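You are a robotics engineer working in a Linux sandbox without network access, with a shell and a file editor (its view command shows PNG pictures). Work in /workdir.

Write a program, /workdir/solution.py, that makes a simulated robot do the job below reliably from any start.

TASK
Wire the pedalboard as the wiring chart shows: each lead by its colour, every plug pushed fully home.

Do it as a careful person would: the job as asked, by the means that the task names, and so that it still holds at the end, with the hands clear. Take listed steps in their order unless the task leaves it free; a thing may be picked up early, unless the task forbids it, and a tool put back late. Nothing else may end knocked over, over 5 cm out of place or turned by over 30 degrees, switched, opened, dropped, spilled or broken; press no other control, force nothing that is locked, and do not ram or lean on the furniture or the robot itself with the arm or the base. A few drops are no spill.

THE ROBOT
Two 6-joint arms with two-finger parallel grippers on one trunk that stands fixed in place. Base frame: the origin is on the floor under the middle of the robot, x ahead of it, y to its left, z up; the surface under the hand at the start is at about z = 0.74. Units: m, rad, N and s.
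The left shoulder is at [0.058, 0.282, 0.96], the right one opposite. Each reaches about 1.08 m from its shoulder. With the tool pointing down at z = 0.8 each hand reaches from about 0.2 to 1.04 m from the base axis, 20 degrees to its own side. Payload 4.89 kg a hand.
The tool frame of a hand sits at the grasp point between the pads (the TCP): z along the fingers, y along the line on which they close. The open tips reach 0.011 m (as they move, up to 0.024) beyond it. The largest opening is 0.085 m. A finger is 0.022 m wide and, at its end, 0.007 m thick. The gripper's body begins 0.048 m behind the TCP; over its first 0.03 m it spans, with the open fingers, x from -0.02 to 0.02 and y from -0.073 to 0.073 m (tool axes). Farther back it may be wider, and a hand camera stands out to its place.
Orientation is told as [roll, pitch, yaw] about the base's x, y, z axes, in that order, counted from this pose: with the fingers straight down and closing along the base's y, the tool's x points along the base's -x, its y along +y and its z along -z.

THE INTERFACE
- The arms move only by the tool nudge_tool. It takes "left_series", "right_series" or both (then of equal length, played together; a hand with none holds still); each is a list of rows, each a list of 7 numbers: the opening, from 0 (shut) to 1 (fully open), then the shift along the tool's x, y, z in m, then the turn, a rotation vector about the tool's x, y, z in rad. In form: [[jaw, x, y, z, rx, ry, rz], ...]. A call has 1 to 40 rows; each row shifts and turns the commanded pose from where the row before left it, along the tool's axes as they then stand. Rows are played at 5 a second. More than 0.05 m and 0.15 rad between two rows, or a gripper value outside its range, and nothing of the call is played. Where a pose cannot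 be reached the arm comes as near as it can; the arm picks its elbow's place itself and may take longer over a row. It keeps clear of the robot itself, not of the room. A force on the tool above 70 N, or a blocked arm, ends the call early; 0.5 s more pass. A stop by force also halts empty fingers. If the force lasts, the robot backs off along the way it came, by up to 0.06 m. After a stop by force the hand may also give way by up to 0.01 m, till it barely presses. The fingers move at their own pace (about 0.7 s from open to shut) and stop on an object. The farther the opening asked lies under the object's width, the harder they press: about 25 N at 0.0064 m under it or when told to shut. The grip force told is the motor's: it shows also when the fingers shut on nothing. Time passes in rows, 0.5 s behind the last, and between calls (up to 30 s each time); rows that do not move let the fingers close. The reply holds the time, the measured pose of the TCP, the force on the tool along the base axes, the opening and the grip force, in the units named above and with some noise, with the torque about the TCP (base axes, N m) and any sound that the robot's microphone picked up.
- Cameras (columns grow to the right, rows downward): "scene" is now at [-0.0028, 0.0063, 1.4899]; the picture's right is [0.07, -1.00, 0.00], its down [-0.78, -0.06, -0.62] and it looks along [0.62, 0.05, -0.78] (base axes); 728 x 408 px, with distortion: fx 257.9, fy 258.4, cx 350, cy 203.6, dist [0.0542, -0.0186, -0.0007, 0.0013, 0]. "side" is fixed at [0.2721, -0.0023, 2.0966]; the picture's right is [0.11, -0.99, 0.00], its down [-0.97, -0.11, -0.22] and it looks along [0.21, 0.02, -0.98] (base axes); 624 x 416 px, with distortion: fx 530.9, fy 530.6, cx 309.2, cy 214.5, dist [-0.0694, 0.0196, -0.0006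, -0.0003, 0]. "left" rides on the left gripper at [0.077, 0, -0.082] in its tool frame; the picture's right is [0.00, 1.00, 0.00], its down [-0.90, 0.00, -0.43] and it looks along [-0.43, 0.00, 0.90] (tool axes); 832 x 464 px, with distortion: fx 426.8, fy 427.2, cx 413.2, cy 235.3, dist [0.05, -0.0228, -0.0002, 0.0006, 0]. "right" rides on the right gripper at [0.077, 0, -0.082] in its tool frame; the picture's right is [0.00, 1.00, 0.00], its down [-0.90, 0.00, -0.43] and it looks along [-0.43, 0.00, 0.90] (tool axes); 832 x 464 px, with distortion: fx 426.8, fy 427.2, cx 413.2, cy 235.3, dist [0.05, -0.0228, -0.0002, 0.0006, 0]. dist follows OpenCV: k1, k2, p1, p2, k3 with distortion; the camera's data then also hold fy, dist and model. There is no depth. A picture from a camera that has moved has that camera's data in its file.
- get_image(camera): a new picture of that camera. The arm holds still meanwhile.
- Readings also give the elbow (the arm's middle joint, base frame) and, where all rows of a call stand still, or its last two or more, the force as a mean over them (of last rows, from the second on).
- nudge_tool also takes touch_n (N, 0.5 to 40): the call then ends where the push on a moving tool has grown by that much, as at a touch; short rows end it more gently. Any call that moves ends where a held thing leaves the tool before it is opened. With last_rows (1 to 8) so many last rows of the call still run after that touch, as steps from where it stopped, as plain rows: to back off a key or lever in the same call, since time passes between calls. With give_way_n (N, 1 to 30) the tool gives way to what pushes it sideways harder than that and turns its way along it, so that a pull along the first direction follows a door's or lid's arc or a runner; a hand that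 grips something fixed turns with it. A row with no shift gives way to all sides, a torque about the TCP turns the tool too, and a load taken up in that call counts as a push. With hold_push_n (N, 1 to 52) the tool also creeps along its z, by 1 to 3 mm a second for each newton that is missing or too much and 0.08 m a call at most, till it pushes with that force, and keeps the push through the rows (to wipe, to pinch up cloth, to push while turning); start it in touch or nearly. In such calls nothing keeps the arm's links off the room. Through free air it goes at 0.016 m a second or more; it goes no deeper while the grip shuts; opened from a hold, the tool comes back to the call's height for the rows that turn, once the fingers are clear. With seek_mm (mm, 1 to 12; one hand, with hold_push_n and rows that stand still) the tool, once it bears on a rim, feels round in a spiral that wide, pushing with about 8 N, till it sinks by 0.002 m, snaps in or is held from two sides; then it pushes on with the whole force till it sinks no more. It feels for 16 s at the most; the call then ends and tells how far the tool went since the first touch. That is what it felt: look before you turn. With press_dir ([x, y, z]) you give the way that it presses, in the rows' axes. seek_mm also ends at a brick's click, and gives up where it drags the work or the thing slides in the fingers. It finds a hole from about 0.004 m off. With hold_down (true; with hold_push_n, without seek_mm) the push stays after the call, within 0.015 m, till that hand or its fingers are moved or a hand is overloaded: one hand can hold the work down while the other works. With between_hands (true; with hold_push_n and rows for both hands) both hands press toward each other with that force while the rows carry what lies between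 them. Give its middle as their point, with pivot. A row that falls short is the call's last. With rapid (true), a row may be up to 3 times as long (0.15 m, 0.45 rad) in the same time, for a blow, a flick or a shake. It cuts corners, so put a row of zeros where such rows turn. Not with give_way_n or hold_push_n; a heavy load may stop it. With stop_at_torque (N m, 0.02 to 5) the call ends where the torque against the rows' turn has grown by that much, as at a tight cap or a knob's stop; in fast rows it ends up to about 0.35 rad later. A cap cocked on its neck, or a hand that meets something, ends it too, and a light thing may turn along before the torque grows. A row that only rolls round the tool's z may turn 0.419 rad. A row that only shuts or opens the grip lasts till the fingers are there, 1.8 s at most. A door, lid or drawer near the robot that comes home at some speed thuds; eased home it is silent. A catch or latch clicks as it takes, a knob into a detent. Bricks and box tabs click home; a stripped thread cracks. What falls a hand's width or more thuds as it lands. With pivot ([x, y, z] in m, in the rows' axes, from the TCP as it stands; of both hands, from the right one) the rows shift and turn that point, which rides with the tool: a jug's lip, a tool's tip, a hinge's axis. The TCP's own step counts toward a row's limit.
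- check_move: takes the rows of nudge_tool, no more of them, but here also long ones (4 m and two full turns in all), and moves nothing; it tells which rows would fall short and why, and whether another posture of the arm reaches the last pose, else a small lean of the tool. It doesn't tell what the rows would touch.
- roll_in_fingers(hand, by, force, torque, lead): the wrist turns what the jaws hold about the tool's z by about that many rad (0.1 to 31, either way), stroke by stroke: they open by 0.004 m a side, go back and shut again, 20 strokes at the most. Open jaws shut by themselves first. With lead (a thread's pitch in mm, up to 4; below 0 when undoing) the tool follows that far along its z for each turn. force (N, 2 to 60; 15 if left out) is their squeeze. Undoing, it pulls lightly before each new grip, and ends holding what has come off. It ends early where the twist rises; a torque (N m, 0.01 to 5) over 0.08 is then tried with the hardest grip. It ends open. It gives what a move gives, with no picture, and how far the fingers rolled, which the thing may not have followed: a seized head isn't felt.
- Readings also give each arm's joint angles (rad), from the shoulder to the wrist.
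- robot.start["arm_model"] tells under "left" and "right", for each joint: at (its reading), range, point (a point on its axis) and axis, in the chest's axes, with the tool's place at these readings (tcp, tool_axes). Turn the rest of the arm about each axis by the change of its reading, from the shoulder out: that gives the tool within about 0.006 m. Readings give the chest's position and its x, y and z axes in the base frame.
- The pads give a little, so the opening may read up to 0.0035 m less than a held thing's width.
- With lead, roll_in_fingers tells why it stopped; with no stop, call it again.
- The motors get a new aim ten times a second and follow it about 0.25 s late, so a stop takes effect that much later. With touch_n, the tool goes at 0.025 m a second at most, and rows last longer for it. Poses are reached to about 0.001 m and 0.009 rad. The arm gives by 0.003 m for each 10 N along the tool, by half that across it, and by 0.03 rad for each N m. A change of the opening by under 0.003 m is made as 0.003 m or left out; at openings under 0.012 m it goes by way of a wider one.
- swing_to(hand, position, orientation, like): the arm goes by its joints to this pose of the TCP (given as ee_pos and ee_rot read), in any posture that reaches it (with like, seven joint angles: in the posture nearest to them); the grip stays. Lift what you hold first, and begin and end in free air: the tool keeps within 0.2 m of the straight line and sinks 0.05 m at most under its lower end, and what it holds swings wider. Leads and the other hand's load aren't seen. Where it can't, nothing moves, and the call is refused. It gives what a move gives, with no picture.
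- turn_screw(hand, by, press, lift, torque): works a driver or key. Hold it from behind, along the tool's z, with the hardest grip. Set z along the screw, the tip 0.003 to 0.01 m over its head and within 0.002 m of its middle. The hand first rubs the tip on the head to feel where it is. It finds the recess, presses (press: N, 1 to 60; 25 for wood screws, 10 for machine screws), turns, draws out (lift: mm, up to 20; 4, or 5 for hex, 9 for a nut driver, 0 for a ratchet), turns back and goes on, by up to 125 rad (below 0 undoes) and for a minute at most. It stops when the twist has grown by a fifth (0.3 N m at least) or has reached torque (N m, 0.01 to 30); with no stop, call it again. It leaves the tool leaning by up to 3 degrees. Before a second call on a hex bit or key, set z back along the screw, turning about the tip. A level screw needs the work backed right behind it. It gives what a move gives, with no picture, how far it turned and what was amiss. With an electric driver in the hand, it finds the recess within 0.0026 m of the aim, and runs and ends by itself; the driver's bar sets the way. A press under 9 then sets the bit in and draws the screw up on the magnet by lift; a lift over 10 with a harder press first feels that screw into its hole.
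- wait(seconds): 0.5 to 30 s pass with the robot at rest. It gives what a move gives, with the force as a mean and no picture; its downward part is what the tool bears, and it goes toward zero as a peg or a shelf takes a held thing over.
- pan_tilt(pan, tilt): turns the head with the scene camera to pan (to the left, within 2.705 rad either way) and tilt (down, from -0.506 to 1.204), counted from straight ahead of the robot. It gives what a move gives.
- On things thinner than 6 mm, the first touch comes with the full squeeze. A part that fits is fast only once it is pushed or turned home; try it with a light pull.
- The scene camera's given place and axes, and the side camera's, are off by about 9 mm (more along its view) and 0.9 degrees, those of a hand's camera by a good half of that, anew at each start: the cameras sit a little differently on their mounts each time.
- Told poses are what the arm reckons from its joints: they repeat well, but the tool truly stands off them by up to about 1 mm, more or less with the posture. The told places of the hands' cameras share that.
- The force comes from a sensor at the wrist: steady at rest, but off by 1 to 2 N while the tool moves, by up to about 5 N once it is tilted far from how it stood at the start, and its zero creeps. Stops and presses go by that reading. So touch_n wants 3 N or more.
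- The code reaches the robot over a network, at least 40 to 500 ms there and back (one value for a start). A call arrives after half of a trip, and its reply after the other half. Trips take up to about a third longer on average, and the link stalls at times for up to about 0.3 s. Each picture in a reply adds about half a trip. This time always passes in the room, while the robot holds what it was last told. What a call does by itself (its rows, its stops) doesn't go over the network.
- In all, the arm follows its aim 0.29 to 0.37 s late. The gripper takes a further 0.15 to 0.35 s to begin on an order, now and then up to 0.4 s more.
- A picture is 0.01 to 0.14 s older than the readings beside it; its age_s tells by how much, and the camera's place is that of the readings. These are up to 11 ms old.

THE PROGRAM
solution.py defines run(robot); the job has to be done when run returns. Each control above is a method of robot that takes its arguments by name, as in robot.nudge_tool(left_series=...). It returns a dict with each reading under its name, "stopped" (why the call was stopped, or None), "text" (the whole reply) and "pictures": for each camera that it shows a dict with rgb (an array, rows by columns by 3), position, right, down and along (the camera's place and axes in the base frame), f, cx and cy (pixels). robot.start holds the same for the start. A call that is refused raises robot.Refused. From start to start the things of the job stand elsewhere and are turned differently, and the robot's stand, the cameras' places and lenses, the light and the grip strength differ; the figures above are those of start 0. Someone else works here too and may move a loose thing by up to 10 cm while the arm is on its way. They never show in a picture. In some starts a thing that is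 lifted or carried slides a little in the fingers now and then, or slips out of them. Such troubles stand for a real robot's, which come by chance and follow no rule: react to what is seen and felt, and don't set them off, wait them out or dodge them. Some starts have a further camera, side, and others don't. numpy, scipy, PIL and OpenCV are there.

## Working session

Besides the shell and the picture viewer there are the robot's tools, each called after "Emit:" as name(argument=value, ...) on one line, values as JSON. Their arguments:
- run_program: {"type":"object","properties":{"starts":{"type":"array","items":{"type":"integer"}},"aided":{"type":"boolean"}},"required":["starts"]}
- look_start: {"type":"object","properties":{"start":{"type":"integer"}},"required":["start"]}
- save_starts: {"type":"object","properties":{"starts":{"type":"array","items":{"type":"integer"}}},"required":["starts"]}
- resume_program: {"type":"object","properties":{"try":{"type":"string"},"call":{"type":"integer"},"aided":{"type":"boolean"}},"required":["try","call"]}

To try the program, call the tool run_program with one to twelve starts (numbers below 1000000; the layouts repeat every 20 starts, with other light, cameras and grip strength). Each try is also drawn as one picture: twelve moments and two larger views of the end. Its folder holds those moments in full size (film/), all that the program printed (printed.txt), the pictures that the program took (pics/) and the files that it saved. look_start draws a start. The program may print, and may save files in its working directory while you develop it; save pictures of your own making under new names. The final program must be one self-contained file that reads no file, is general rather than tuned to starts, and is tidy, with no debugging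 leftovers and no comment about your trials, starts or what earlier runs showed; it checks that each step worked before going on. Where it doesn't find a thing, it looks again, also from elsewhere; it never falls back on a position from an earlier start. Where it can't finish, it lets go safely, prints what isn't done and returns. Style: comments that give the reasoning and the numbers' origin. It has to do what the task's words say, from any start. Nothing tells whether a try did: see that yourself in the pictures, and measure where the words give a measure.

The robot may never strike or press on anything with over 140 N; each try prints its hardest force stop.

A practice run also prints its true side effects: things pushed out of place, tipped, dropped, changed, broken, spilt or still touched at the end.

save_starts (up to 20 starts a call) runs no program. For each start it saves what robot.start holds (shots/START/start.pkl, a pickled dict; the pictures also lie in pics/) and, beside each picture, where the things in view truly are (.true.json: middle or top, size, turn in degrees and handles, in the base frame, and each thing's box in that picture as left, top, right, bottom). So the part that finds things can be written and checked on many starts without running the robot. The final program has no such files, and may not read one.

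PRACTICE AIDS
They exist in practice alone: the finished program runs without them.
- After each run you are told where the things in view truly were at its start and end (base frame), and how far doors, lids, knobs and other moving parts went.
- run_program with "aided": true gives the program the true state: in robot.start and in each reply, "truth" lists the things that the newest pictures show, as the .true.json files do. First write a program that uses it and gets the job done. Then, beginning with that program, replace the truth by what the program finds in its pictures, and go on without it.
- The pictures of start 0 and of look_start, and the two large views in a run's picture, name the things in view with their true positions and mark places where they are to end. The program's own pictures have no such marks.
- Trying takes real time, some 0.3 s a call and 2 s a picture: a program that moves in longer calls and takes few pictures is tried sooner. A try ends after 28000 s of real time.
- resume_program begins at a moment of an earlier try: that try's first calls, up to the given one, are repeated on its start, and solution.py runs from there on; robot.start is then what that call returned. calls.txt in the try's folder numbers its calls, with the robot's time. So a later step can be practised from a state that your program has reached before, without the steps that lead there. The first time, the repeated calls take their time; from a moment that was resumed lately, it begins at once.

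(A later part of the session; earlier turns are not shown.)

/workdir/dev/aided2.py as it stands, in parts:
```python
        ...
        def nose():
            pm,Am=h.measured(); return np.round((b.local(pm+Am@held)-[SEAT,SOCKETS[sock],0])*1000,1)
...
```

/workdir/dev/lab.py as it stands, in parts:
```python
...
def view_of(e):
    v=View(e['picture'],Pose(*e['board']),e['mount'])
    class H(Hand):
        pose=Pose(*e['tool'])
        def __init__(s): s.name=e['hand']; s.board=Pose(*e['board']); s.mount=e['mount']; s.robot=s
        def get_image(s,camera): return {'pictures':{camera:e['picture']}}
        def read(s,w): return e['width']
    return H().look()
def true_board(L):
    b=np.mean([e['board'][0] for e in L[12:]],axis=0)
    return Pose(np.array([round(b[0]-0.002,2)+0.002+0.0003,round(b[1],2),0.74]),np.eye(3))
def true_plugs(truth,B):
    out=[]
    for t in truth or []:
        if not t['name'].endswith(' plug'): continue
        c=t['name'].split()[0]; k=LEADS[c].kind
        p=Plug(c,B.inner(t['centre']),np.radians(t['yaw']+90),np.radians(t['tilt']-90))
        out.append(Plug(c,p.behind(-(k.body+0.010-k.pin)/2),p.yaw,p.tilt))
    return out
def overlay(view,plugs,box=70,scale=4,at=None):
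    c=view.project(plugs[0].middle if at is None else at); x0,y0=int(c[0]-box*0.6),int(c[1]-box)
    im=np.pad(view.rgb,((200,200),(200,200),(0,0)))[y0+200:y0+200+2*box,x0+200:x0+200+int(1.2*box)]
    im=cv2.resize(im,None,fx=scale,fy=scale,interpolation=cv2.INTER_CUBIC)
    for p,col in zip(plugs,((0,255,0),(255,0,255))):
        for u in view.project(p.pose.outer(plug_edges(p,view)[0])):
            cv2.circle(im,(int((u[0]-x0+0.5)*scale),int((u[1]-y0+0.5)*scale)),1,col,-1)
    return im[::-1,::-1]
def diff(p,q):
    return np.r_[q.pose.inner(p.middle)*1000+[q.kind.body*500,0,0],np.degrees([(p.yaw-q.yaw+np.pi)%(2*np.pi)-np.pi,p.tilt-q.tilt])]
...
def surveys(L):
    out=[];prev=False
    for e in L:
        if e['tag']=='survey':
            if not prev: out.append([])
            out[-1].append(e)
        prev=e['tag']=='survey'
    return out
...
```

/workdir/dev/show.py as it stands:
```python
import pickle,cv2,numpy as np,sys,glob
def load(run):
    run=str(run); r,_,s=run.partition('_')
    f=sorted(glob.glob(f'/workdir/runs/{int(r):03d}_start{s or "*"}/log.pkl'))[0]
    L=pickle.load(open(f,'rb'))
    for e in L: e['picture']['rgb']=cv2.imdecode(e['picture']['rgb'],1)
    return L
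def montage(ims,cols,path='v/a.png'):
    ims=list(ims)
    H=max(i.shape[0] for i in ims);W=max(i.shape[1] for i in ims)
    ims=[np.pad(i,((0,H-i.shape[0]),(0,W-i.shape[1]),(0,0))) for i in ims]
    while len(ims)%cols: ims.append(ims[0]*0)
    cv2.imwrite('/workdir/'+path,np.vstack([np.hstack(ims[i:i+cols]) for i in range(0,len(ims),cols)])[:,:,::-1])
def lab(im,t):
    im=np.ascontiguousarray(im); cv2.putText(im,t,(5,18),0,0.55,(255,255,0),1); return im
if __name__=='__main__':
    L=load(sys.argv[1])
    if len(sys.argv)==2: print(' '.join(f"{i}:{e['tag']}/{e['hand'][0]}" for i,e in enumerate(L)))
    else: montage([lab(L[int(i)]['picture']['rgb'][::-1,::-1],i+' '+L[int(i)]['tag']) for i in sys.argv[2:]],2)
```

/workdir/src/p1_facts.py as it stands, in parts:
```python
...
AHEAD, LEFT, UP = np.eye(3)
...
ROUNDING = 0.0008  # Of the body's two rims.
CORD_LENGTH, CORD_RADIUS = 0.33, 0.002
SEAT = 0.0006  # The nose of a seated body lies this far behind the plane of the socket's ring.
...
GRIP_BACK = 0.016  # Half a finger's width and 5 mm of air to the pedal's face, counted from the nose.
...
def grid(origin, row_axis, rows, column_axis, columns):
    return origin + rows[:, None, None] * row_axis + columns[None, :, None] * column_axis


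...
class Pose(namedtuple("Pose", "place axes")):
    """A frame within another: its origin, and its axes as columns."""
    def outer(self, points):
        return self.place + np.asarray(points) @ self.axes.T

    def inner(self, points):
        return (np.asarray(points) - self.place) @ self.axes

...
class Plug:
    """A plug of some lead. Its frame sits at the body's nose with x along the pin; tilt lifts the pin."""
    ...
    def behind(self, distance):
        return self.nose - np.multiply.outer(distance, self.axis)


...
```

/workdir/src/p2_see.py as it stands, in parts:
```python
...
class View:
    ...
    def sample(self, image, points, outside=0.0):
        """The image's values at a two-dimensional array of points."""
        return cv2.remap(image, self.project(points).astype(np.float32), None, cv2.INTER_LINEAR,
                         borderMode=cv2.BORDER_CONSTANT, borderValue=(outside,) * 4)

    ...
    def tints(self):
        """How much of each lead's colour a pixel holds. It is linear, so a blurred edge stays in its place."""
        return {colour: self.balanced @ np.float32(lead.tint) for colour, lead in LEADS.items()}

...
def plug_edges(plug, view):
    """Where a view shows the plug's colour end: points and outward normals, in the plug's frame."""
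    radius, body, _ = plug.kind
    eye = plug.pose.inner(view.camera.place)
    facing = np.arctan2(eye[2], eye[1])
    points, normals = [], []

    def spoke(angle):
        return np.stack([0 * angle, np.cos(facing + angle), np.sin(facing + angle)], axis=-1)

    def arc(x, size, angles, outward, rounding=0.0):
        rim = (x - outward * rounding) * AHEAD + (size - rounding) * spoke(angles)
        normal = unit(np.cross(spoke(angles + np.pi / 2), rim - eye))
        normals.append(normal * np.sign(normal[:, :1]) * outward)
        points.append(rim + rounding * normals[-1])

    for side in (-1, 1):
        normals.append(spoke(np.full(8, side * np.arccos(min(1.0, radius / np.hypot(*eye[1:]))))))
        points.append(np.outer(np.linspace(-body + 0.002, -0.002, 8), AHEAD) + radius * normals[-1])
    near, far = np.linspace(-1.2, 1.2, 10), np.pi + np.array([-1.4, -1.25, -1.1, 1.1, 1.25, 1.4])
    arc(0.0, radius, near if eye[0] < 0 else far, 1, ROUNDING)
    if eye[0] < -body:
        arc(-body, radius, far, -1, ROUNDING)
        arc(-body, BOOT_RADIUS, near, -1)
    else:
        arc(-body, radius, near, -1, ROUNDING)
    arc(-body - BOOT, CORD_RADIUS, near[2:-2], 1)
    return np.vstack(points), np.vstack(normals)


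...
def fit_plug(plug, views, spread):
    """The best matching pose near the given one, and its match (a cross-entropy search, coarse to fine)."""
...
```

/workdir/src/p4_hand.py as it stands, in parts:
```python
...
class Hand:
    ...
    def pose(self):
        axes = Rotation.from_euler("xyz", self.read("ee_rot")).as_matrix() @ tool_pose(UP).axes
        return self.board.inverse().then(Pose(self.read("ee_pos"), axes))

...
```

```bash
cd /workdir; cut -c1-200 runs/011_start18/trace.txt | grep -v "^  ready\|^  matches"
```

```text
calibrated l@18 0.8538 True [732.4 268.2 738.9] -0.3482 [ -1.1  -4.1  -4.2  -6.2   3.  -10.2]
calibrated r@36 0.8538 True [733.  270.4 741. ] -1.863 [  1.8   0.6 -11.6   7.9  -1.9   0.8]
round 8 0 [(1.5, 'TUNER 9 V'), (1.5, 'SUPPLY 9 V'), (1.5, 'SUPPLY 18 V')]
TUNER 9 V l@55 y[-85.8  18.6   6.4] y-2.8 t1.0
  rooms 0 [79 99 87] [79 99 92] [79 99 97]
 inspect l@68 y[-85.8  18.9   6.1] y-2.7 t0.0 0.8812
  rooms 0 [80 99 87] [80 99 92] [80 99 97]
  entry [-0. -0.  0.] 85.56
 pick l@80 [0.7 0.1 1.5] 0.0119 30.8
 sight l@87 0.7045 [-0.2 -1.5 -0.2] [-0.4 -0.1] [ 0.1 -0.2  0.1]
  entered [ 5.5  0.1 -0.4] [ 0.7  0.  -0.4] 0.1
  shoved [-16.8 -38.8  62.7] [-17.8   2.1   3.4] True
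round 8 1 [(1.7, 'SUPPLY 9 V'), (2.1, 'SUPPLY 18 V'), (2.1, 'DRIVE 18 V')]
SUPPLY 9 V l@116 y[ -90.3 -102.9    6.3] y5.8 t1.0
  rooms 0 [37 36 44] [37 36 44] [37 36 44]
 inspect l@128 y[ -90.5 -102.6    6.2] y5.8 t0.3 0.9144
  rooms 0 [37 36 44] [37 36 44] [37 36 44]
  entry [-0. -0.  0.] 51.88
 pick l@139 [-0.4  0.6  1.3] 0.0119 31.2
 sight l@146 0.7519 [ 0.2 -1.4  0.2] [-0.5  0.3] [0. 0. 0.]
  entered [ 5.6 -0.3  0.4] [ 1.5 -0.5 -0.3] 0.2999
  shoved [ -18.7 -111.9   62.4] [-18.3   0.4   3.8] True
round 8 2 [(1.9, 'SUPPLY 18 V'), (2.0, 'DRIVE 18 V'), (2.0, 'AMP IN')]
SUPPLY 18 V l@170 w[ -44.5 -232.3    6. ] y-10.5 t0.0
  rooms 0 [18 46 46] [13 41 46] [ 8 36 41]
 inspect l@183 w[ -44.8 -231.5    5.7] y-10.4 t-0.2 0.9017
  rooms 0 [17 45 46] [12 40 46] [ 7 35 41]
  entry [-0. -0.  0.] 23.61
 pick l@194 [-0.5  0.2  1.6] 0.0119 31.0
 sight l@202 0.701 [ 0.4 -1.5  0.4] [-0.3  1. ] [0.1 0.  0.1]
  entered [ 6.4 -0.4 -0.3] [ 1.5 -0.2 -0.5] -0
  shoved [ -18.1 -159.7   62.4] [-14.8   0.3   4.2] True
round 8 3 [(1.9, 'DRIVE 18 V'), (2.3, 'AMP IN'), (2.5, 'DRIVE OUT')]
DRIVE 18 V r@228 w[ -70.  -351.5    5.9] y-13.3 t-0.3
  rooms 0 [25 46 45] [20 46 45] [16 42 46]
 inspect r@237 w[ -70.1 -350.5    5.9] y-12.8 t-0.4 0.8934
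  rooms 0 [25 47 45] [20 47 46] [15 42 46]
  entry [-0. -0.  0.] 24.83
 pick r@248 [ 0.1  0.7 -0.6] 0.0116 30.4
 sight r@256 0.6743 [-0.1  0.6 -0.1] [-0.1  0.6] [-0.1 -0.2 -0.1]
  entered [ 5.6  0.5 -0.5] [ 0.1 -1.  -0.2] -0.2007
  shoved [ -18.  -270.5   60.3] [-15.   -2.2   2.1] True
round 8 4 [(3.2, 'AMP IN'), (3.2, 'DRIVE OUT'), (3.9, 'TUNER OUT')]
AMP IN r@284 b[ -23.4 -533.2    7.8] y24.8 t-0.6
  rooms 0 [49 99 65] [58 99 74] [67 99 83]
 inspect r@295 b[ -23.3 -532.9    7.1] y25.3 t0.4 0.9265
  rooms 0 [49 99 65] [58 99 74] [67 99 83]
  entry [-0.  0.  0.] 49.32
 pick r@305 [ 0.3 -0.3 -0.4] 0.0139 30.8
 sight r@317 0.7552 [-0.3  0.3 -0.3] [-0.   0.4] [-0.1 -0.2 -0.1]
  entered [19.4 -0.1  0.1] [ 0.4 -0.2 -0.9] -0.0007452
  shoved [ -17.2 -393.3   60. ] [-16.8  -1.6   3.2] True
round 8 5 [(3.7, 'DRIVE OUT'), (4.4, 'TUNER OUT'), (17.0, 'DRIVE IN')]
DRIVE OUT r@346 b[ -74.7 -424.5    6.3] y-56.8 t-1.1
  rooms 2 [ 9  1 33] [ 9 10 34] [13 19 35]
 inspect r@357 b[ -74.7 -424.     7. ] y-57.3 t0.8 0.8417
  rooms 2 [ 9  2 28] [ 9 11 30] [14 20 31]
  entry [-0. -0.  0.] 19.53
DRIVE OUT: something is under the fingers
round 8 5 [(5.3, 'TUNER OUT'), (7.6, 'DRIVE OUT'), (17.7, 'DRIVE IN')]
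TUNER OUT l@385 r[-112.1 -185.3    7.3] y-16.0 t0.1
  rooms 0 [48  5 -9] [ 48  -4 -10] [ 48 -11 -11]
 inspect l@395 r[-112.9 -184.3    7.5] y-16.0 t-0.7 0.8082
  rooms 0 [48  4 -9] [ 48  -5 -11] [ 49 -10 -11]
  entry [16. -8.  0.] 5.699
 pick l@406 [-0.4 -0.1 -0.4] 0.0136 30.8
  short [-29.1 -77.3  20.1] [-90.3 -77.3  79.7] stopped in row 12 (left hand): the force on the tool changed by as much as was asked; the commanded pose now lies on the row's line, as far along as the
TUNER OUT: the left hand was held back
round 8 5 [(11.1, 'DRIVE OUT'), (11.5, 'DRIVE IN'), (12.0, 'TUNER OUT')]
DRIVE OUT r@444 b[ -74.5 -425.     7.1] y-59.8 t0.2
  rooms 2 [ 8  3 33] [ 8 11 34] [11 20 35]
 inspect r@453 b[ -74.4 -423.7    7.8] y-59.7 t0.1 0.8382
  rooms 2 [ 7  3 34] [ 7 12 35] [13 21 35]
  entry [-0.  0.  0.] 19.45
DRIVE OUT: something is under the fingers
round 8 5 [(12.8, 'TUNER OUT'), (14.8, 'DRIVE IN'), (15.0, 'DRIVE OUT')]
TUNER OUT l@480 r[ -51.1 -201.8    7.1] y-20.4 t0.3
  rooms 2 [-5 34 11] [-1 33 15] [ 2 31 16]
 inspect l@489 r[ -51.5 -201.5    7. ] y-20.2 t0.4 0.91
  rooms 2 [-5 34 11] [-1 33 14] [ 2 31 16]
  entry [-0. -0.  0.] 11.18
 pick l@501 [-0.1  0.2  1.6] 0.0139 31.4
 sight l@513 0.7253 [-0.  -1.4 -0. ] [-0.7  0.3] [ 0.  0. -0.]
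  entered [20.5  0.1 -0.5] [ 1.1 -0.7 -0.7] 0.0001045
  shoved [-34.9   1.4  61. ] [-12.4  -3.1   1.5] True
round 8 6 [(2.9, 'DRIVE IN'), (8.9, 'DRIVE OUT')]
DRIVE IN l@542 r[ -43.7 -173.3    8.9] y16.8 t-12.9
  rooms 1 [ 4 19 -3] [13 10  2] [22  3  4]
 inspect l@553 r[ -43.5 -172.7    8.7] y16.9 t-12.3 0.906
  rooms 1 [ 4 19 -3] [13 10  2] [22  4  5]
  entry [-0. -0.  0.] 6.514
 pick l@563 [-0.8  0.3 -0.7] 0.0139 30.6
 sight l@570 0.7951 [ 0.4 -1.5  0.5] [ 0.4 -0.3] [ 0.  0. -0.]
  entered [19.4 -0.1 -0. ] [ 0.9  0.9 -0.3] -0.1998
  shoved [ -27.  -229.8   58.4] [-14.9   2.    0.3] True
round 8 7 [(7.5, 'DRIVE OUT')]
DRIVE OUT r@603 b[ -72.6 -426.9    8.3] y-60.8 t-0.4
 pull r@603 [0.  0.2 0.4 0.6 0.8 1.  1.2 1.4] [-34.5   5.6  -0. ]
  entry [-0.  0.  0.] 23.8
  pinched 0.0031
round 8 7 [(9.0, 'DRIVE OUT')]
DRIVE OUT r@642 b[ -75.7 -412.7    6.2] y-49.4 t-1.0
  rooms 1 [ 9  3 58] [18 11 58] [27 20 58]
 inspect r@652 b[ -75.6 -412.2    6.7] y-49.8 t0.6 0.8498
  rooms 1 [10  3 56] [19 12 56] [28 21 56]
  entry [-0.  0.  0.] 11.77
DRIVE OUT: something is under the fingers
round 8 7 [(12.0, 'DRIVE OUT')]
DRIVE OUT r@676 b[ -75.6 -412.7    6.5] y-50.1 t-1.0
  rooms 1 [ 9  4 57] [18 13 55] [27 22 55]
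 inspect r@687 b[ -75.6 -411.9    6.6] y-50.2 t-0.1 0.8508
  rooms 1 [10  5 56] [19 13 54] [28 22 54]
  entry [-0.  0.  0.] 13.48
 pick r@699 [-1.4 -0.1  6.2] 0.0129 30.8
DRIVE OUT: the fingers did not close on the body alone
round 8 7 [(15.0, 'DRIVE OUT')]
DRIVE OUT r@716 b[ -69.4 -408.     9. ] y-48.7 t2.7
 pull r@716 [0.  0.2 0.4 0.6 0.8 1.  1.2 1.4] [-23.1  26.3  -0. ]
  entry [-0. -0.  0.] 43.41
  pinched 0.0027
Not done: DRIVE OUT
```

```bash
cd /workdir; cut -c1-200 runs/011_start8/trace.txt | grep -v "^  ready" | awk '/^DRIVE OUT r/{n++} n>=1 && n<=2 || n==5' | head -90; grep -h "matches" runs/011_start*/trace.txt | cut -c1-150 | awk 'NR%3==0'
```

```text
DRIVE OUT r@466 b[-126.9 -217.9    7.9] y45.4 t-1.4
  rooms 0 [16  6 -3] [25  2 -9] [34  0 -8]
 inspect r@478 b[-127.1 -218.4    7.8] y45.3 t-1.9 0.9383
  rooms 0 [16  6 -3] [25  2 -9] [34 -1 -8]
  entry [-0. -0.  0.] 8.437
 pick r@489 [ 0.1  0.4 -1. ] 0.0141 25.4
 sight r@498 0.8003 [-1.7 -0.4 -1.7] [-0.2 -7.3] [0. 0. 0.]
  entered [-0.9 -0.1 -0.2] [-1.9 -0.3 -0.6] 0.3004
 sight r@504 0.7814 [0.  0.3 0. ] [-0.1  0.2] [0. 0. 0.]
  entered [-1.  -0.4  1.1] [-2.1 -0.8 -0.6] 0.3004
 sight r@513 0.7819 [ 0.1 -0.1  0.1] [ 0.4 -0.1] [0. 0. 0.]
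  entered [-0.9  0.3 -1.1] [-1.2 -0.6 -0.4] 0.6006
 sight r@520 0.7828 [-0.2 -0.  -0.3] [-0.4  0. ] [0. 0. 0.]
  entered [-0.8  1.2 -0.1] [-2.  -0.6 -1. ] 0.5008
 sight r@529 0.7824 [ 0.  -0.4  0. ] [0.  0.1] [0. 0. 0.]
  entered [-1.  -0.6 -0. ] [-2.2 -0.6 -0.2] 0.7
 sight r@535 0.7893 [0.2 0.3 0.3] [-0.1 -0.3] [ 0.  0. -0.]
  entered [-0.8  0.   3.2] [-2.5 -0.5  0. ] 0.5005
 sight r@543 0.7857 [0. 0. 0.] [0.  0.3] [ 0.  0. -0.]
  entered [-0.6  0.2 -2.2] [-1.2 -0.5 -0.4] 0.7007
DRIVE OUT: the pin did not find its socket
  matches r[0.8, 0.78, 0.01] y[0.77, 0.76, 0.33, 0.33] w[0.85, 0.83, 0.44, 0.44] b[0.88, 0.81, 0.02]
round 8 6 [(15.0, 'TUNER OUT'), (16.8, 'DRIVE OUT')]
TUNER OUT l@577 r[ -81.7 -188.3    7.1] y3.0 t0.3
  rooms 0 [36 -9 -8] [ 45 -11 -12] [54 -8 -9]
 inspect l@587 r[ -82.  -188.4    7.4] y3.2 t0.7 0.8608
  rooms 0 [36 -8 -9] [ 45 -11 -12] [ 54  -8 -10]
  entry [ 8. -4.  0.] 5.779
 pick l@599 [0.3 0.  3.3] 0.0141 26.0
 sight l@611 0.7357 [-0.   0.7 -0. ] [ 0.4 -1.9] [-0.  0.  0.]
  entered [19.7  0.4 -0.4] [ 1.3  1.2 -1.1] 0.1974
  shoved [-17.3  -0.6  63. ] [-16.3   5.1   2.3] True
  matches r[0.78, 0.75] y[0.77, 0.76, 0.35] w[0.84, 0.82, 0.41] b[0.88, 0.82, 0.02]
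round 8 7 [(3.0, 'DRIVE OUT')]
DRIVE OUT r@646 b[ -66.5 -307.     7.7] y0.2 t1.2
  rooms 0 [31 47 16] [40 47 19] [49 47 23]
 inspect r@656 b[ -67.3 -307.1    8.1] y0.3 t0.4 0.9037
  rooms 0 [32 47 16] [41 47 19] [50 47 23]
  entry [-0.  0.  0.] 24.54
 pick r@667 [ 0.6 -0.8 -1.6] 0.0137 26.0
 sight r@673 0.782 [-1.6  0.2 -1.6] [ 0.2 -7.6] [0.1 0.4 0.1]
  entered [-1.  -0.3  0.3] [-1.3  0.1 -0.5] 0.5003
 sight r@682 0.7703 [-0.2 -0.8 -0.3] [-0.6 -0.2] [-0.  0.  0.]
  entered [-1.1  0.3  1.1] [-1.9 -0.2  0.2] 0.0001758
 sight r@691 0.7674 [0.2 0.5 0.3] [0.7 0.2] [0. 0. 0.]
  entered [-1.  -0.5 -1.5] [-0.5  0.  -0.2] 0.1002
 sight r@699 0.7692 [-0.1  0.  -0.2] [ 0. -0.] [ 0.  0. -0.]
  entered [-1.   0.6  1. ] [-1.9 -0.5 -0.8] -0.09965
 sight r@708 0.7681 [-0. -0. -0.] [-0.1  0.1] [-0.  0.  0.]
  entered [-0.8 -1.3  0.7] [-1.3 -0.4 -0.3] 0.1001
 sight r@717 0.7708 [-0.1 -0.2 -0.1] [-0.6 -0.2] [0. 0. 0.]
  entered [-1.1 -0.2  3. ] [-1.5 -0.2 -0.5] -0.1999
 sight r@727 0.7646 [0.2 0.2 0.3] [0.6 0.4] [ 0.  0. -0.]
  entered [ 0.6  0.5 -5. ] [-0.9 -0.8 -2.1] -0.3997
DRIVE OUT: the pin did not find its socket
  matches r[0.79, 0.74] y[0.77, 0.75, 0.35, 0.35] w[0.85, 0.82, 0.42] b[0.88, 0.81, 0.02]
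round 8 7 [(6.0, 'DRIVE OUT')]
DRIVE OUT r@921 b[ -94.7 -318.8    7.2] y0.5 t0.6
  rooms 0 [50 61 34] [59 63 36] [68 63 41]
 inspect r@934 b[ -95.8 -318.8    8.4] y0.7 t-0.2 0.8995
  rooms 0 [50 63 34] [59 63 37] [68 63 42]
  entry [-0. -0.  0.] 41.87
 pick r@945 [ 0.5 -0.3 -1.7] 0.0137 26.1
 sight r@951 0.7762 [-1.9 -0.  -1.9] [ 0.2 -7.2] [-0.1 -0.  -0.1]
  entered [-1.3  0.1 -0. ] [-1.1 -0.1 -0.3] -0.09991
 sight r@960 0.7652 [ 0.1 -0.1  0.2] [0.  0.1] [-0.  0.  0.]
  entered [-1.4  0.6  1.3] [-1.4  0.1 -0.5] -0.1996
 sight r@967 0.7634 [-0.2  0.2 -0.3] [0.4 0. ] [ 0.  0. -0.]
  entered [-1.5  0.8 -1.2] [-1.  -0.4 -0.5] -0.1998
 sight r@976 0.7618 [ 0.3 -0.2  0.4] [-0.  -0.1] [-0.  0.  0.]
  entered [-1.4  1.8  0.8] [-1.8 -0.1 -0.7] 0.0001758
 sight r@983 0.7733 [-0.1 -0.4 -0.1] [-1.  -0.2] [ 0.  0. -0.]
  entered [-1.3 -1.5  0.2] [-1.3 -0.3 -0.5] 0.0006152
 sight r@989 0.7666 [0.1 0.2 0.1] [0.4 0.2] [0. 0. 0.]
  entered [-1.3 -0.4  2.6] [-1.4 -0.3 -0.7] 0.2003
 sight r@994 0.7668 [0.  0.5 0. ] [ 0.6 -0. ] [ 0.  0. -0.]
  entered [ 0.9  0.8 -4.9] [-0.4 -0.1 -1.6] 0.0005273
DRIVE OUT: the pin did not find its socket
  matches r[0.79, 0.74] y[0.77, 0.75, 0.36, 0.36] w[0.85, 0.82, 0.42, 0.42] b[0.88, 0.82, 0.02]
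round 8 7 [(15.0, 'DRIVE OUT')]
  matches r[0.8, 0.77, 0.05, 0.02] y[0.8, 0.78, 0.03, 0.01] w[0.86, 0.83, 0.45, 0.41] b[0.89, 0.83]
  matches r[0.81, 0.75, 0.02] y[0.78, 0.76] w[0.86, 0.66, 0.44, 0.04] b[0.89, 0.83]
  matches r[0.8, 0.77] y[0.78, 0.77] w[0.85, 0.85, 0.43] b[0.88, 0.82]
  matches r[0.84, 0.82, 0.05, 0.02] y[0.83, 0.82] w[0.86, 0.85, 0.85, 0.05] b[0.84, 0.84, 0.13, 0.02]
  matches r[0.76, 0.76, 0.05, 0.02] y[0.82, 0.81] w[0.88, 0.87] b[0.89, 0.79, 0.02]
  matches r[0.82, 0.81, 0.05, 0.01] y[0.81, 0.81] w[0.89, 0.86, 0.4] b[0.89, 0.73, 0.01]
  matches r[0.82, 0.8] y[0.81, 0.81] w[0.89, 0.87, 0.45] b[0.89, 0.8, 0.02]
  matches r[0.81, 0.79, 0.04, 0.02] y[0.81, 0.8, 0.02, 0.01] w[0.83, 0.82, 0.04, 0.02] b[0.81, 0.8, 0.13, 0.02]
  matches r[0.8, 0.76, 0.04] y[0.8, 0.78] w[0.83, 0.82, 0.82, 0.43] b[0.81, 0.8, 0.13, 0.02]
  matches r[0.8, 0.74, 0.04] y[0.79, 0.77] w[0.85, 0.84, 0.43, 0.03] b[0.88, 0.83]
  matches r[0.79, 0.78, 0.04, 0.01] y[0.83, 0.77, 0.02, 0.02] w[0.82, 0.82, 0.42, 0.04] b[0.82, 0.81, 0.12, 0.02]
  matches r[0.78, 0.63, 0.05, 0.01] y[0.77, 0.75] w[0.84, 0.81, 0.44, 0.26] b[0.83, 0.83, 0.12, 0.02]
  matches r[0.79, 0.77, 0.01] y[0.77, 0.75, 0.32] w[0.84, 0.82, 0.44] b[0.88, 0.83, 0.02]
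  matches r[0.79, 0.74] y[0.77, 0.75, 0.35, 0.35] w[0.85, 0.82, 0.42] b[0.88, 0.81, 0.02]
  matches r[0.79, 0.74] y[0.77, 0.75, 0.36, 0.36] w[0.85, 0.82, 0.42, 0.42] b[0.88, 0.82, 0.02]
```

```bash
cd /workdir; cut -c1-200 runs/011_start8/trace.txt | tail -32; cat > /tmp/a.py <<'E'
exec(open('/workdir/dev/lab.py').read())
L=load('11_8'); B=true_board(L)
S=[e for e in L if e['tag']=='sight']
ims=[]
for e in S:
    if e['hand']!='right': continue
    v=view_of(e); tool=Pose(*e['tool'])
    T=[p for p in true_plugs(e['truth'],B) if np.linalg.norm(p.middle-tool.outer([0,0,0.02]))<0.02]
    if not T: continue
    p=T[0]; print(round(e['time']),p.colour,'nose in tool',tool.inner(p.nose)*1000,'tilt in tool %.1f'%np.degrees(np.arcsin((p.axis@tool.axes)[2])),'nose',p.nose*1000,'tilt %.0f'%np.degrees(p.tilt),e['width'])
    if p.colour=='blue' and len(ims)<4: ims.append(overlay(v,[p],box=110,scale=3))
montage(ims,4)
E
python3 /tmp/a.py
```

```text
 sight r@976 0.7618 [ 0.3 -0.2  0.4] [-0.  -0.1] [-0.  0.  0.]
  ready [-2.9  1.4 -0.1]
  entered [-1.4  1.8  0.8] [-1.8 -0.1 -0.7] 0.0001758
 sight r@983 0.7733 [-0.1 -0.4 -0.1] [-1.  -0.2] [ 0.  0. -0.]
  ready [-2.6 -1.3  0.3]
  entered [-1.3 -1.5  0.2] [-1.3 -0.3 -0.5] 0.0006152
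 sight r@989 0.7666 [0.1 0.2 0.1] [0.4 0.2] [0. 0. 0.]
  ready [-3.  -0.2  2.8]
  entered [-1.3 -0.4  2.6] [-1.4 -0.3 -0.7] 0.2003
 sight r@994 0.7668 [0.  0.5 0. ] [ 0.6 -0. ] [ 0.  0. -0.]
  ready [-3.3  0.1 -2.8]
  entered [ 0.9  0.8 -4.9] [-0.4 -0.1 -1.6] 0.0005273
DRIVE OUT: the pin did not find its socket
  matches r[0.79, 0.74] y[0.77, 0.75, 0.36, 0.36] w[0.85, 0.82, 0.42, 0.42] b[0.88, 0.82, 0.02]
round 8 7 [(15.0, 'DRIVE OUT')]
DRIVE OUT r@1031 b[ -93.4 -318.9    7.5] y0.2 t0.6
 pull r@1031 [0.  0.2 0.4 0.6 0.8 1.  1.2 1.4] [-21.7 -27.5  -0. ]
  entry [-0.  0.  0.] 54.83
  pinched 0.0032
  matches r[0.79, 0.74] y[0.77, 0.75, 0.35, 0.35] w[0.84, 0.82, 0.44] b[0.88, 0.82, 0.01]
round 8 7 [(18.0, 'DRIVE OUT')]
DRIVE OUT r@1074 b[-106.4 -336.6    7.4] y6.5 t0.7
  rooms 0 [56 74 50] [65 75 54] [74 76 60]
 inspect r@1087 b[-106.9 -336.4    7.5] y6.6 t1.0 0.9025
  rooms 0 [56 74 50] [65 75 54] [74 76 60]
  entry [-0. -0.  0.] 56.2
 pick r@1098 [-0.3  0.2 -1.1] 0.0141 26.0
 sight r@1105 0.7267 [-0.1 -0.  -0.1] [ 0.1 -0.2] [-0.1  0.2 -0.1]
  ready [-2.9  0.1 -0. ]
  entered [17.7 -0.1  0.7] [-0.9 -0.7  0. ] -0.09938
  shoved [ -18.3 -308.3   59.5] [-17.5  -2.7   3.3] True
All eight plugs are home.
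231 white nose in tool [-14.7  -0.   21.8] tilt in tool 8.7 nose [ -22.3 -161.    41. ] tilt 0 0.012
296 white nose in tool [-15.8  -0.1  22.1] tilt in tool 7.7 nose [ -22.3 -270.    41.2] tilt 1 0.012
356 blue nose in tool [-14.6   0.1  21.1] tilt in tool 9.8 nose [ -43.3 -393.    40.9] tilt -1 0.0141
365 blue nose in tool [-15.1   0.   21. ] tilt in tool 9.4 nose [ -40.3 -393.    44.7] tilt 6 0.0141
431 red nose in tool [-14.9  -0.2  21.1] tilt in tool 9.6 nose [ -42.3 -230.9   40.9] tilt -1 0.0141
498 blue nose in tool [-15.9  -0.6  21.6] tilt in tool 8.5 nose [ -41.3 -310.    40. ] tilt 0 0.0141
504 blue nose in tool [-15.9  -0.2  21.1] tilt in tool 9.2 nose [ -39.4 -308.9   44.9] tilt 7 0.0141
513 blue nose in tool [-15.8  -0.5  21.4] tilt in tool 8.3 nose [ -39.4 -308.9   45. ] tilt 8 0.0141
520 blue nose in tool [-15.1  -0.4  21.1] tilt in tool 8.8 nose [ -40.4 -308.9   44.9] tilt 7 0.0141
529 blue nose in tool [-15.9  -0.3  22. ] tilt in tool 8.3 nose [ -39.4 -308.9   45. ] tilt 8 0.0141
535 blue nose in tool [-15.8   0.1  21.4] tilt in tool 9.1 nose [ -39.4 -308.9   44.9] tilt 7 0.0141
543 blue nose in tool [-16.1  -0.5  21.6] tilt in tool 8.3 nose [ -39.4 -308.9   44. ] tilt 8 0.0141
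673 blue nose in tool [-16.2   0.   20.8] tilt in tool 9.5 nose [ -41.3 -309.    39.9] tilt -1 0.0137
682 blue nose in tool [-15.2  -1.   20.8] tilt in tool 9.2 nose [ -40.4 -309.1   43.9] tilt 7 0.0137
691 blue nose in tool [-15.7  -0.9  21.6] tilt in tool 9.4 nose [ -39.4 -309.1   43.9] tilt 7 0.0137
699 blue nose in tool [-15.2  -0.7  21.2] tilt in tool 9.2 nose [ -40.4 -309.1   43.9] tilt 7 0.0137
708 blue nose in tool [-15.8  -0.8  21.8] tilt in tool 9.4 nose [ -39.4 -309.2   43.9] tilt 7 0.0137
717 blue nose in tool [-15.9   0.   21. ] tilt in tool 9.2 nose [ -39.4 -309.1   44.9] tilt 7 0.0137
727 blue nose in tool [-15.7  -0.4  21.6] tilt in tool 8.6 nose [ -39.4 -308.1   44. ] tilt 8 0.0137
837 blue nose in tool [-16.2  -0.6  21. ] tilt in tool 9.7 nose [ -41.3 -309.    40.9] tilt -1 0.0137
843 blue nose in tool [-16.1  -0.5  20.8] tilt in tool 9.1 nose [ -40.4 -309.2   44.9] tilt 7 0.0137
852 blue nose in tool [-15.7  -0.5  21.4] tilt in tool 9.1 nose [ -40.4 -309.    44.9] tilt 7 0.0137
861 blue nose in tool [-16.3  -0.2  20.8] tilt in tool 9.1 nose [ -40.4 -309.1   44.9] tilt 7 0.0137
871 blue nose in tool [-15.8  -0.   21.1] tilt in tool 9.6 nose [ -40.3 -309.2   43.7] tilt 6 0.0137
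880 blue nose in tool [-15.5  -0.8  21.1] tilt in tool 9.5 nose [ -40.4 -309.    44.9] tilt 7 0.0137
890 blue nose in tool [-16.   -0.6  21.1] tilt in tool 9.0 nose [ -40.4 -310.1   44.9] tilt 7 0.0137
951 blue nose in tool [-16.   -0.4  21.5] tilt in tool 8.4 nose [ -41.3 -309.    40. ] tilt 0 0.0137
960 blue nose in tool [-16.3  -0.5  21.4] tilt in tool 8.0 nose [ -39.4 -309.1   44. ] tilt 8 0.0137
967 blue nose in tool [-15.4  -0.9  21.7] tilt in tool 7.9 nose [ -39.4 -310.1   44. ] tilt 8 0.0137
976 blue nose in tool [-16.   -0.5  21.2] tilt in tool 8.0 nose [ -39.4 -310.2   45. ] tilt 8 0.0137
983 blue nose in tool [-16.6  -0.8  20.9] tilt in tool 7.9 nose [ -38.4 -310.2   44. ] tilt 8 0.0137
989 blue nose in tool [-16.2  -0.4  21.6] tilt in tool 7.9 nose [ -39.4 -308.1   44. ] tilt 8 0.0137
994 blue nose in tool [-16.   -0.8  20.9] tilt in tool 7.9 nose [ -39.4 -309.1   44. ] tilt 8 0.0137
1105 blue nose in tool [-15.8  -0.5  20.3] tilt in tool 9.8 nose [ -42.3 -310.    40.9] tilt -1 0.0137
```

View /workdir/v/a.png

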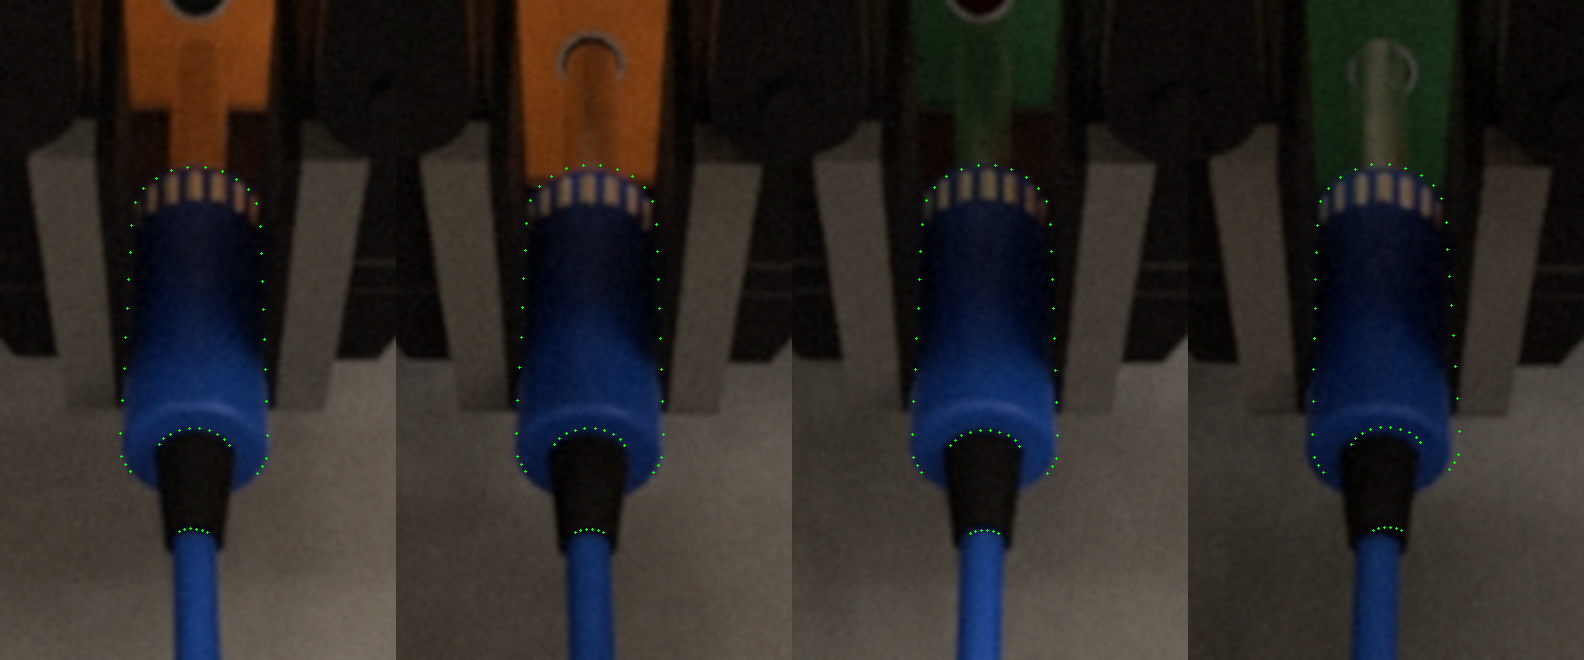

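```bash
cd /workdir; cat > /tmp/a.py <<'E'
exec(open('/workdir/dev/lab.py').read())
L=load('11_18'); S=surveys(L)
def top(vs,z=0.02,k=4):
    P=grid(z*UP,AHEAD,np.arange(0.02,-0.26,-0.001),LEFT,np.arange(0.06,-0.48,-0.001))
    return vs[k].sample(vs[k].rgb,P)
montage([lab(top([view_of(e) for e in S[i]],k=1 if i else 0),str(i)) for i in (0,4,5,7,8,9,10,11,13)],3)
E
python3 /tmp/a.py
```

```text
Traceback (most recent call last):
  File "/tmp/a.py", line 6, in <module>
    montage([lab(top([view_of(e) for e in S[i]],k=1 if i else 0),str(i)) for i in (0,4,5,7,8,9,10,11,13)],3)
                                          ~^^^
IndexError: list index out of range
```

View /workdir/v/a.png

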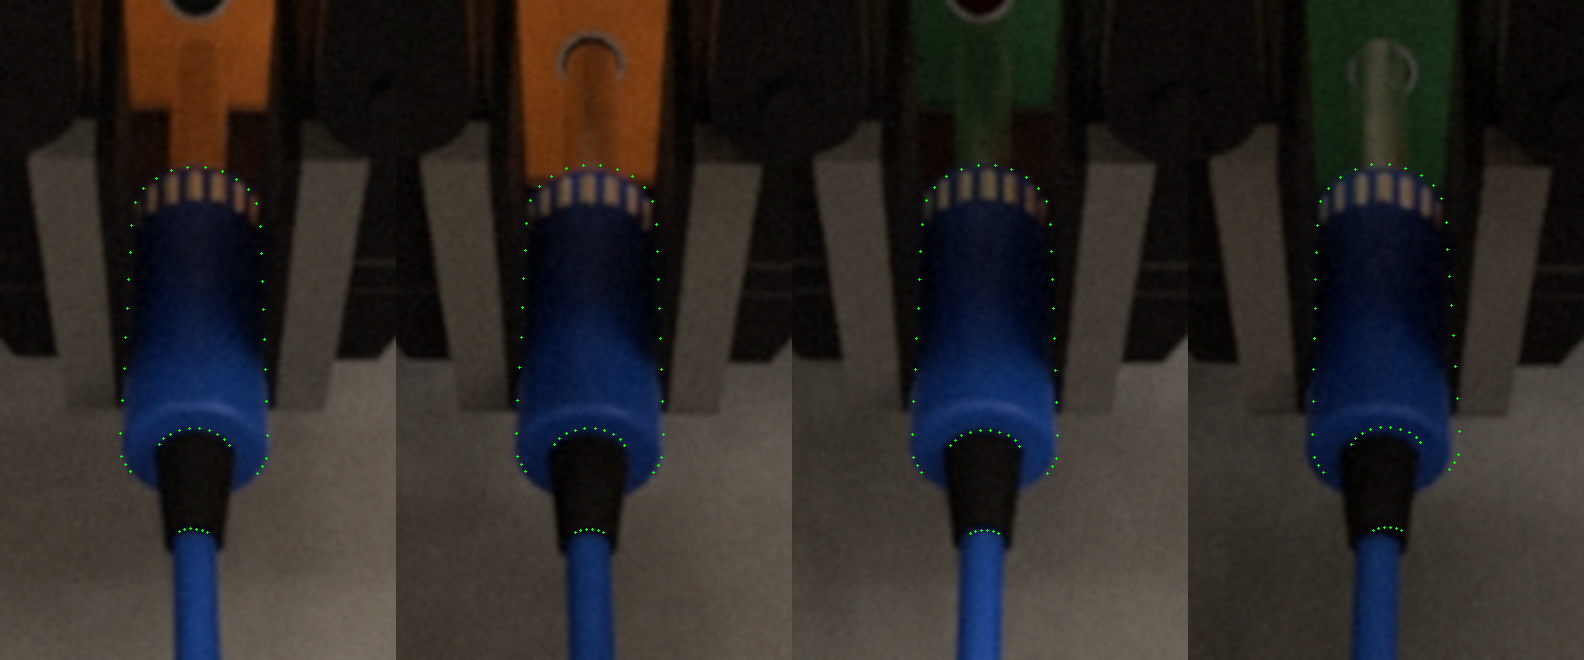

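```bash
cd /workdir; python3 - <<'E'
s=open('dev/lab.py').read()
s=s.replace("            if not prev: out.append([])","            if not prev or (len(out[-1])>=6 and abs(e['tool'][0][0]+0.10)<0.025 and len(out[-1])%2==0): out.append([])")
s+='''
def top(v,z=0.02):
    return v.sample(v.rgb,grid(z*UP,AHEAD,np.arange(0.03,-0.25,-0.001),LEFT,np.arange(0.07,-0.48,-0.001)))
def tops(L,idx=None,cols=3):
    S=surveys(L); ims=[]
    for i in (idx or range(len(S))):
        a,b=sorted(S[i][:2],key=lambda e:e['hand']); l,r=top(view_of(a)),top(view_of(b))
        ims.append(lab(np.hstack([l[:,:275],r[:,275:]]),str(i)))
    montage(ims,cols)
'''
open('dev/lab.py','w').write(s)
E
cat > /tmp/a.py <<'E'
exec(open('/workdir/dev/lab.py').read())
L=load('11_18'); tops(L,(0,4,5,7,8,9,10,11,13))
E
python3 /tmp/a.py
```

```text
(no output)
```

View /workdir/v/a.png

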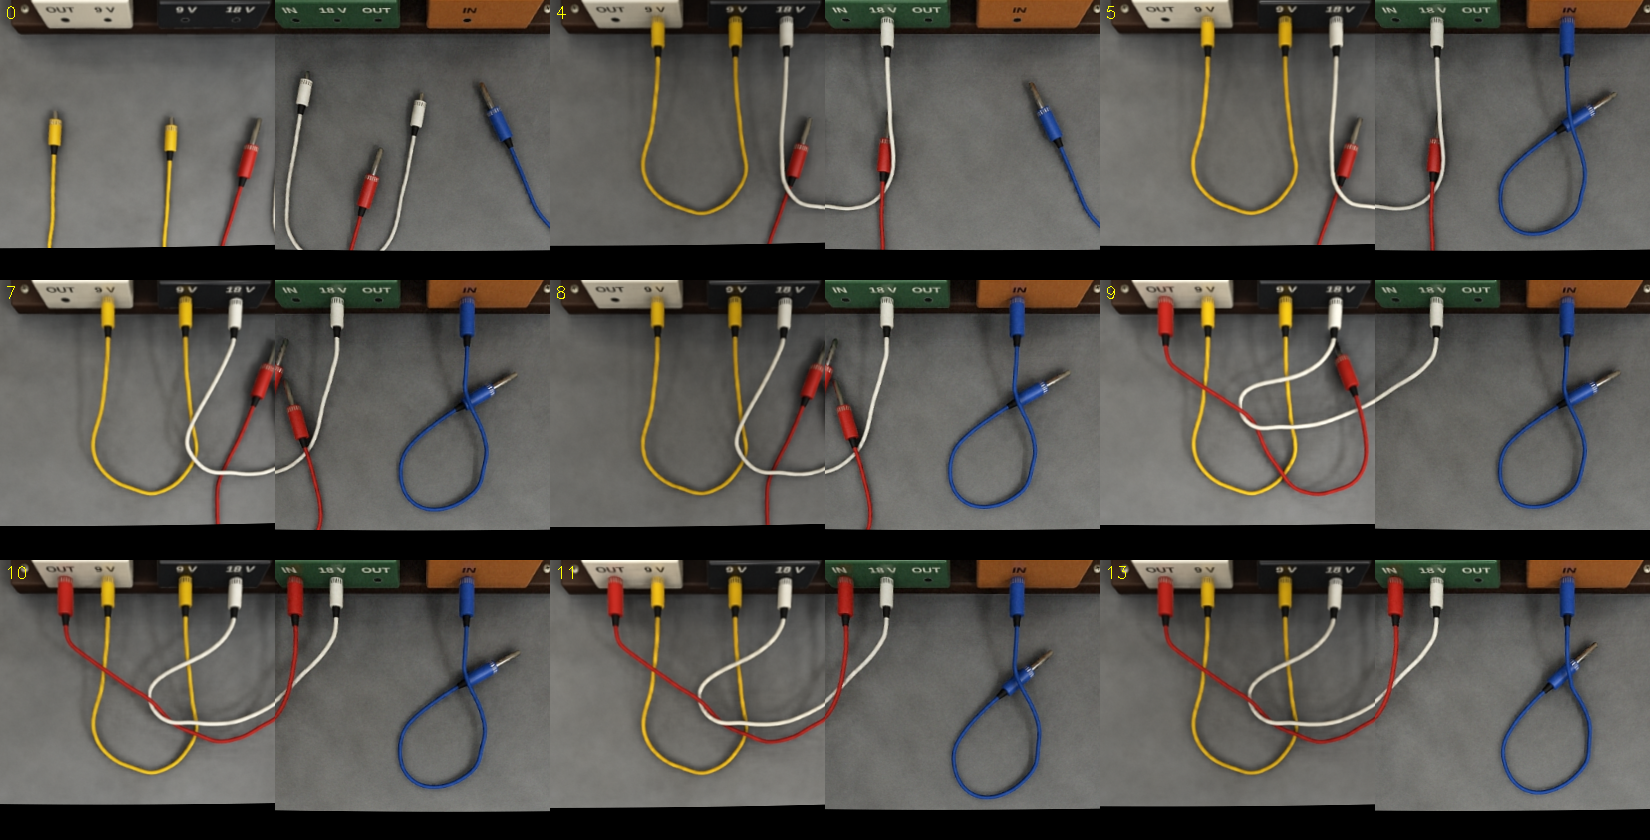

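```bash
cd /workdir; cat > /tmp/a.py <<'E'
exec(open('/workdir/dev/lab.py').read())
prof={}
for run in ('11_0','11_4','11_8','11_18'):
    L=load(run); B=true_board(L); I=[e for e in L if e['tag']=='inspect']
    for a,b in zip(I[::2],I[1::2]):
        vs=[view_of(a),view_of(b)]; tool=Pose(*b['tool'])
        T=min(true_plugs(b['truth'],B),key=lambda p:np.linalg.norm(p.behind(GRIP_BACK)-tool.outer([0,0,0.115])))
        p,m=fit_plug(T,vs,(0.001,0.001,0.001,0.02,0.02))
        xs=np.arange(-0.010,0.003,0.00025); an=np.linspace(-0.7,0.7,30)
        P=xs[:,None,None]*AHEAD+p.kind.radius*np.stack([0*an,np.sin(an),np.cos(an)],-1)[None]
        t=vs[1].sample(vs[1].tints[p.colour],p.pose.outer(P)).mean(1)
        prof.setdefault(p.colour,[]).append(t/t[0])
np.set_printoptions(precision=2)
print(xs[8::2]*1000)
for c,t in prof.items(): print(c,len(t),np.mean(t,0)[8::2])
E
python3 /tmp/a.py
```

```text
[-8.  -7.5 -7.  -6.5 -6.  -5.5 -5.  -4.5 -4.  -3.5 -3.  -2.5 -2.  -1.5 -1.  -0.5  0.   0.5  1.   1.5  2.   2.5]
blue 15 [ 0.99  0.96  0.9   0.79  0.66  0.53  0.44  0.39  0.38  0.39  0.43  0.48  0.52  0.5   0.41  0.26  0.11 -0.   -0.06 -0.09 -0.1  -0.1 ]
yellow 8 [0.99 0.97 0.93 0.86 0.77 0.68 0.62 0.58 0.57 0.58 0.59 0.62 0.63 0.59 0.5  0.36 0.22 0.12 0.06 0.04 0.03 0.03]
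red 9 [0.99 0.97 0.91 0.83 0.72 0.61 0.54 0.51 0.49 0.5  0.53 0.57 0.59 0.57 0.47 0.33 0.19 0.09 0.04 0.01 0.01 0.  ]
white 8 [0.99 0.99 0.99 0.97 0.92 0.86 0.82 0.8  0.8  0.8  0.8  0.82 0.85 0.87 0.81 0.65 0.48 0.36 0.32 0.31 0.32 0.32]
```

```bash
cd /workdir; python3 - <<'E'
f='src/p2_see.py'; s=open(f).read()
s=s.replace('''    if eye[0] < -body:
''','''    arc(-KNURL, radius, near, 1)  # Without this edge a body in shadow would seem to end there.
    if eye[0] < -body:
''')
open(f,'w').write(s)
f='src/p1_facts.py'; s=open(f).read()
s=s.replace('''CORD_LENGTH,''','''KNURL = 0.0061  # A band of grey ribs ends this far behind the nose.
CORD_LENGTH,''',1)
open(f,'w').write(s)
E
cat > /tmp/a.py <<'E'
exec(open('/workdir/dev/lab.py').read())
R={}
for run in ('11_0','11_4','11_8','11_18'):
    L=load(run); B=true_board(L)
    for e in L:
        if e['tag']!='sight': continue
        v=view_of(e); tool=Pose(*e['tool'])
        T=min(true_plugs(e['truth'],B),key=lambda p:np.linalg.norm(p.middle-tool.outer([0,0,0.02])))
        for dt in (0,-0.12,0.12):
            G=Plug(T.colour,T.middle,T.yaw,T.tilt+dt); G=Plug(T.colour,G.behind(-G.kind.body/2),G.yaw,G.tilt)
            p,m=fit_plug(G,[v],(0.002,0.001,0.002,0.02,0.06)); R.setdefault((T.colour,dt),[]).append(np.r_[diff(p,T),m*10])
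    I=[e for e in L if e['tag']=='inspect']
    for a,b in zip(I[::2],I[1::2]):
        vs=[view_of(a),view_of(b)]; tool=Pose(*b['tool'])
        T=min(true_plugs(b['truth'],B),key=lambda p:np.linalg.norm(p.behind(GRIP_BACK)-tool.outer([0,0,0.115])))
        p,m=fit_plug(T,vs,(0.003,0.003,0.003,0.06,0.06)); R.setdefault((T.colour,'insp'),[]).append(np.r_[diff(p,T),m*10])
for k,r in R.items(): r=np.array(r); print(k,len(r),r.mean(0),r.std(0),np.abs(r[:,4]).max().round(1),r[:,5].min().round(1))
E
python3 /tmp/a.py
```

```text
('blue', 0) 36 [0.1 0.  0.1 0.5 0.7 7.2] [0.2 0.3 0.2 0.8 0.3 0.3] 1.3 5.9
('blue', -0.12) 36 [-0.   0.  -0.1  0.4 -0.2  7.1] [0.5 0.3 0.5 0.8 2.3 0.3] 7.1 5.9
('blue', 0.12) 36 [0.1 0.  0.1 0.5 0.7 7.2] [0.2 0.3 0.2 0.8 0.3 0.3] 1.3 5.9
('yellow', 0) 10 [ 0.1 -0.1  0.2  0.1 -0.1  6.2] [0.2 0.3 0.2 0.3 0.3 0.7] 0.6 5.0
('yellow', -0.12) 10 [ 0.1 -0.1  0.2  0.1 -0.   6.2] [0.2 0.3 0.2 0.3 0.3 0.7] 0.5 5.0
('yellow', 0.12) 10 [ 0.1 -0.1  0.2  0.1 -0.1  6.2] [0.2 0.3 0.2 0.3 0.3 0.7] 0.5 5.0
('red', 0) 8 [ 0.2 -0.3  0.2  0.1  0.4  6.9] [0.2 0.4 0.2 0.3 0.5 0.6] 1.3 5.9
('red', -0.12) 8 [ 0.2 -0.3  0.2  0.1  0.5  6.9] [0.2 0.4 0.2 0.3 0.5 0.6] 1.3 5.9
('red', 0.12) 8 [ 0.2 -0.3  0.2  0.1  0.4  6.9] [0.2 0.4 0.2 0.3 0.5 0.6] 1.3 5.9
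('white', 0) 9 [ 0.3 -0.1  0.3  0.1  0.1  5.4] [0.1 0.3 0.1 0.2 0.5 0.7] 1.1 4.3
('white', -0.12) 9 [ 0.3 -0.1  0.3  0.1  0.1  5.4] [0.1 0.3 0.1 0.2 0.5 0.7] 1.1 4.3
('white', 0.12) 9 [ 0.3 -0.1  0.3  0.1  0.1  5.4] [0.1 0.3 0.1 0.2 0.5 0.7] 1.1 4.3
('blue', 'insp') 15 [ 0.1 -0.1  0.4 -0.   0.3  8.9] [0.6 0.5 0.6 0.3 0.5 0.3] 1.0 8.5
('yellow', 'insp') 8 [ 0.2 -0.2  0.4 -0.1  0.2  8.9] [0.5 0.3 0.3 0.3 0.3 0.1] 0.5 8.6
('red', 'insp') 9 [ 0.  -0.2  0.4 -0.1  0.1  8.8] [0.6 0.4 0.7 0.6 0.6 0.3] 1.1 8.1
('white', 'insp') 8 [ 0.2 -0.4  0.6 -0.1 -0.5  8.3] [0.5 0.2 0.7 0.5 0.8 0.5] 1.7 7.3
```

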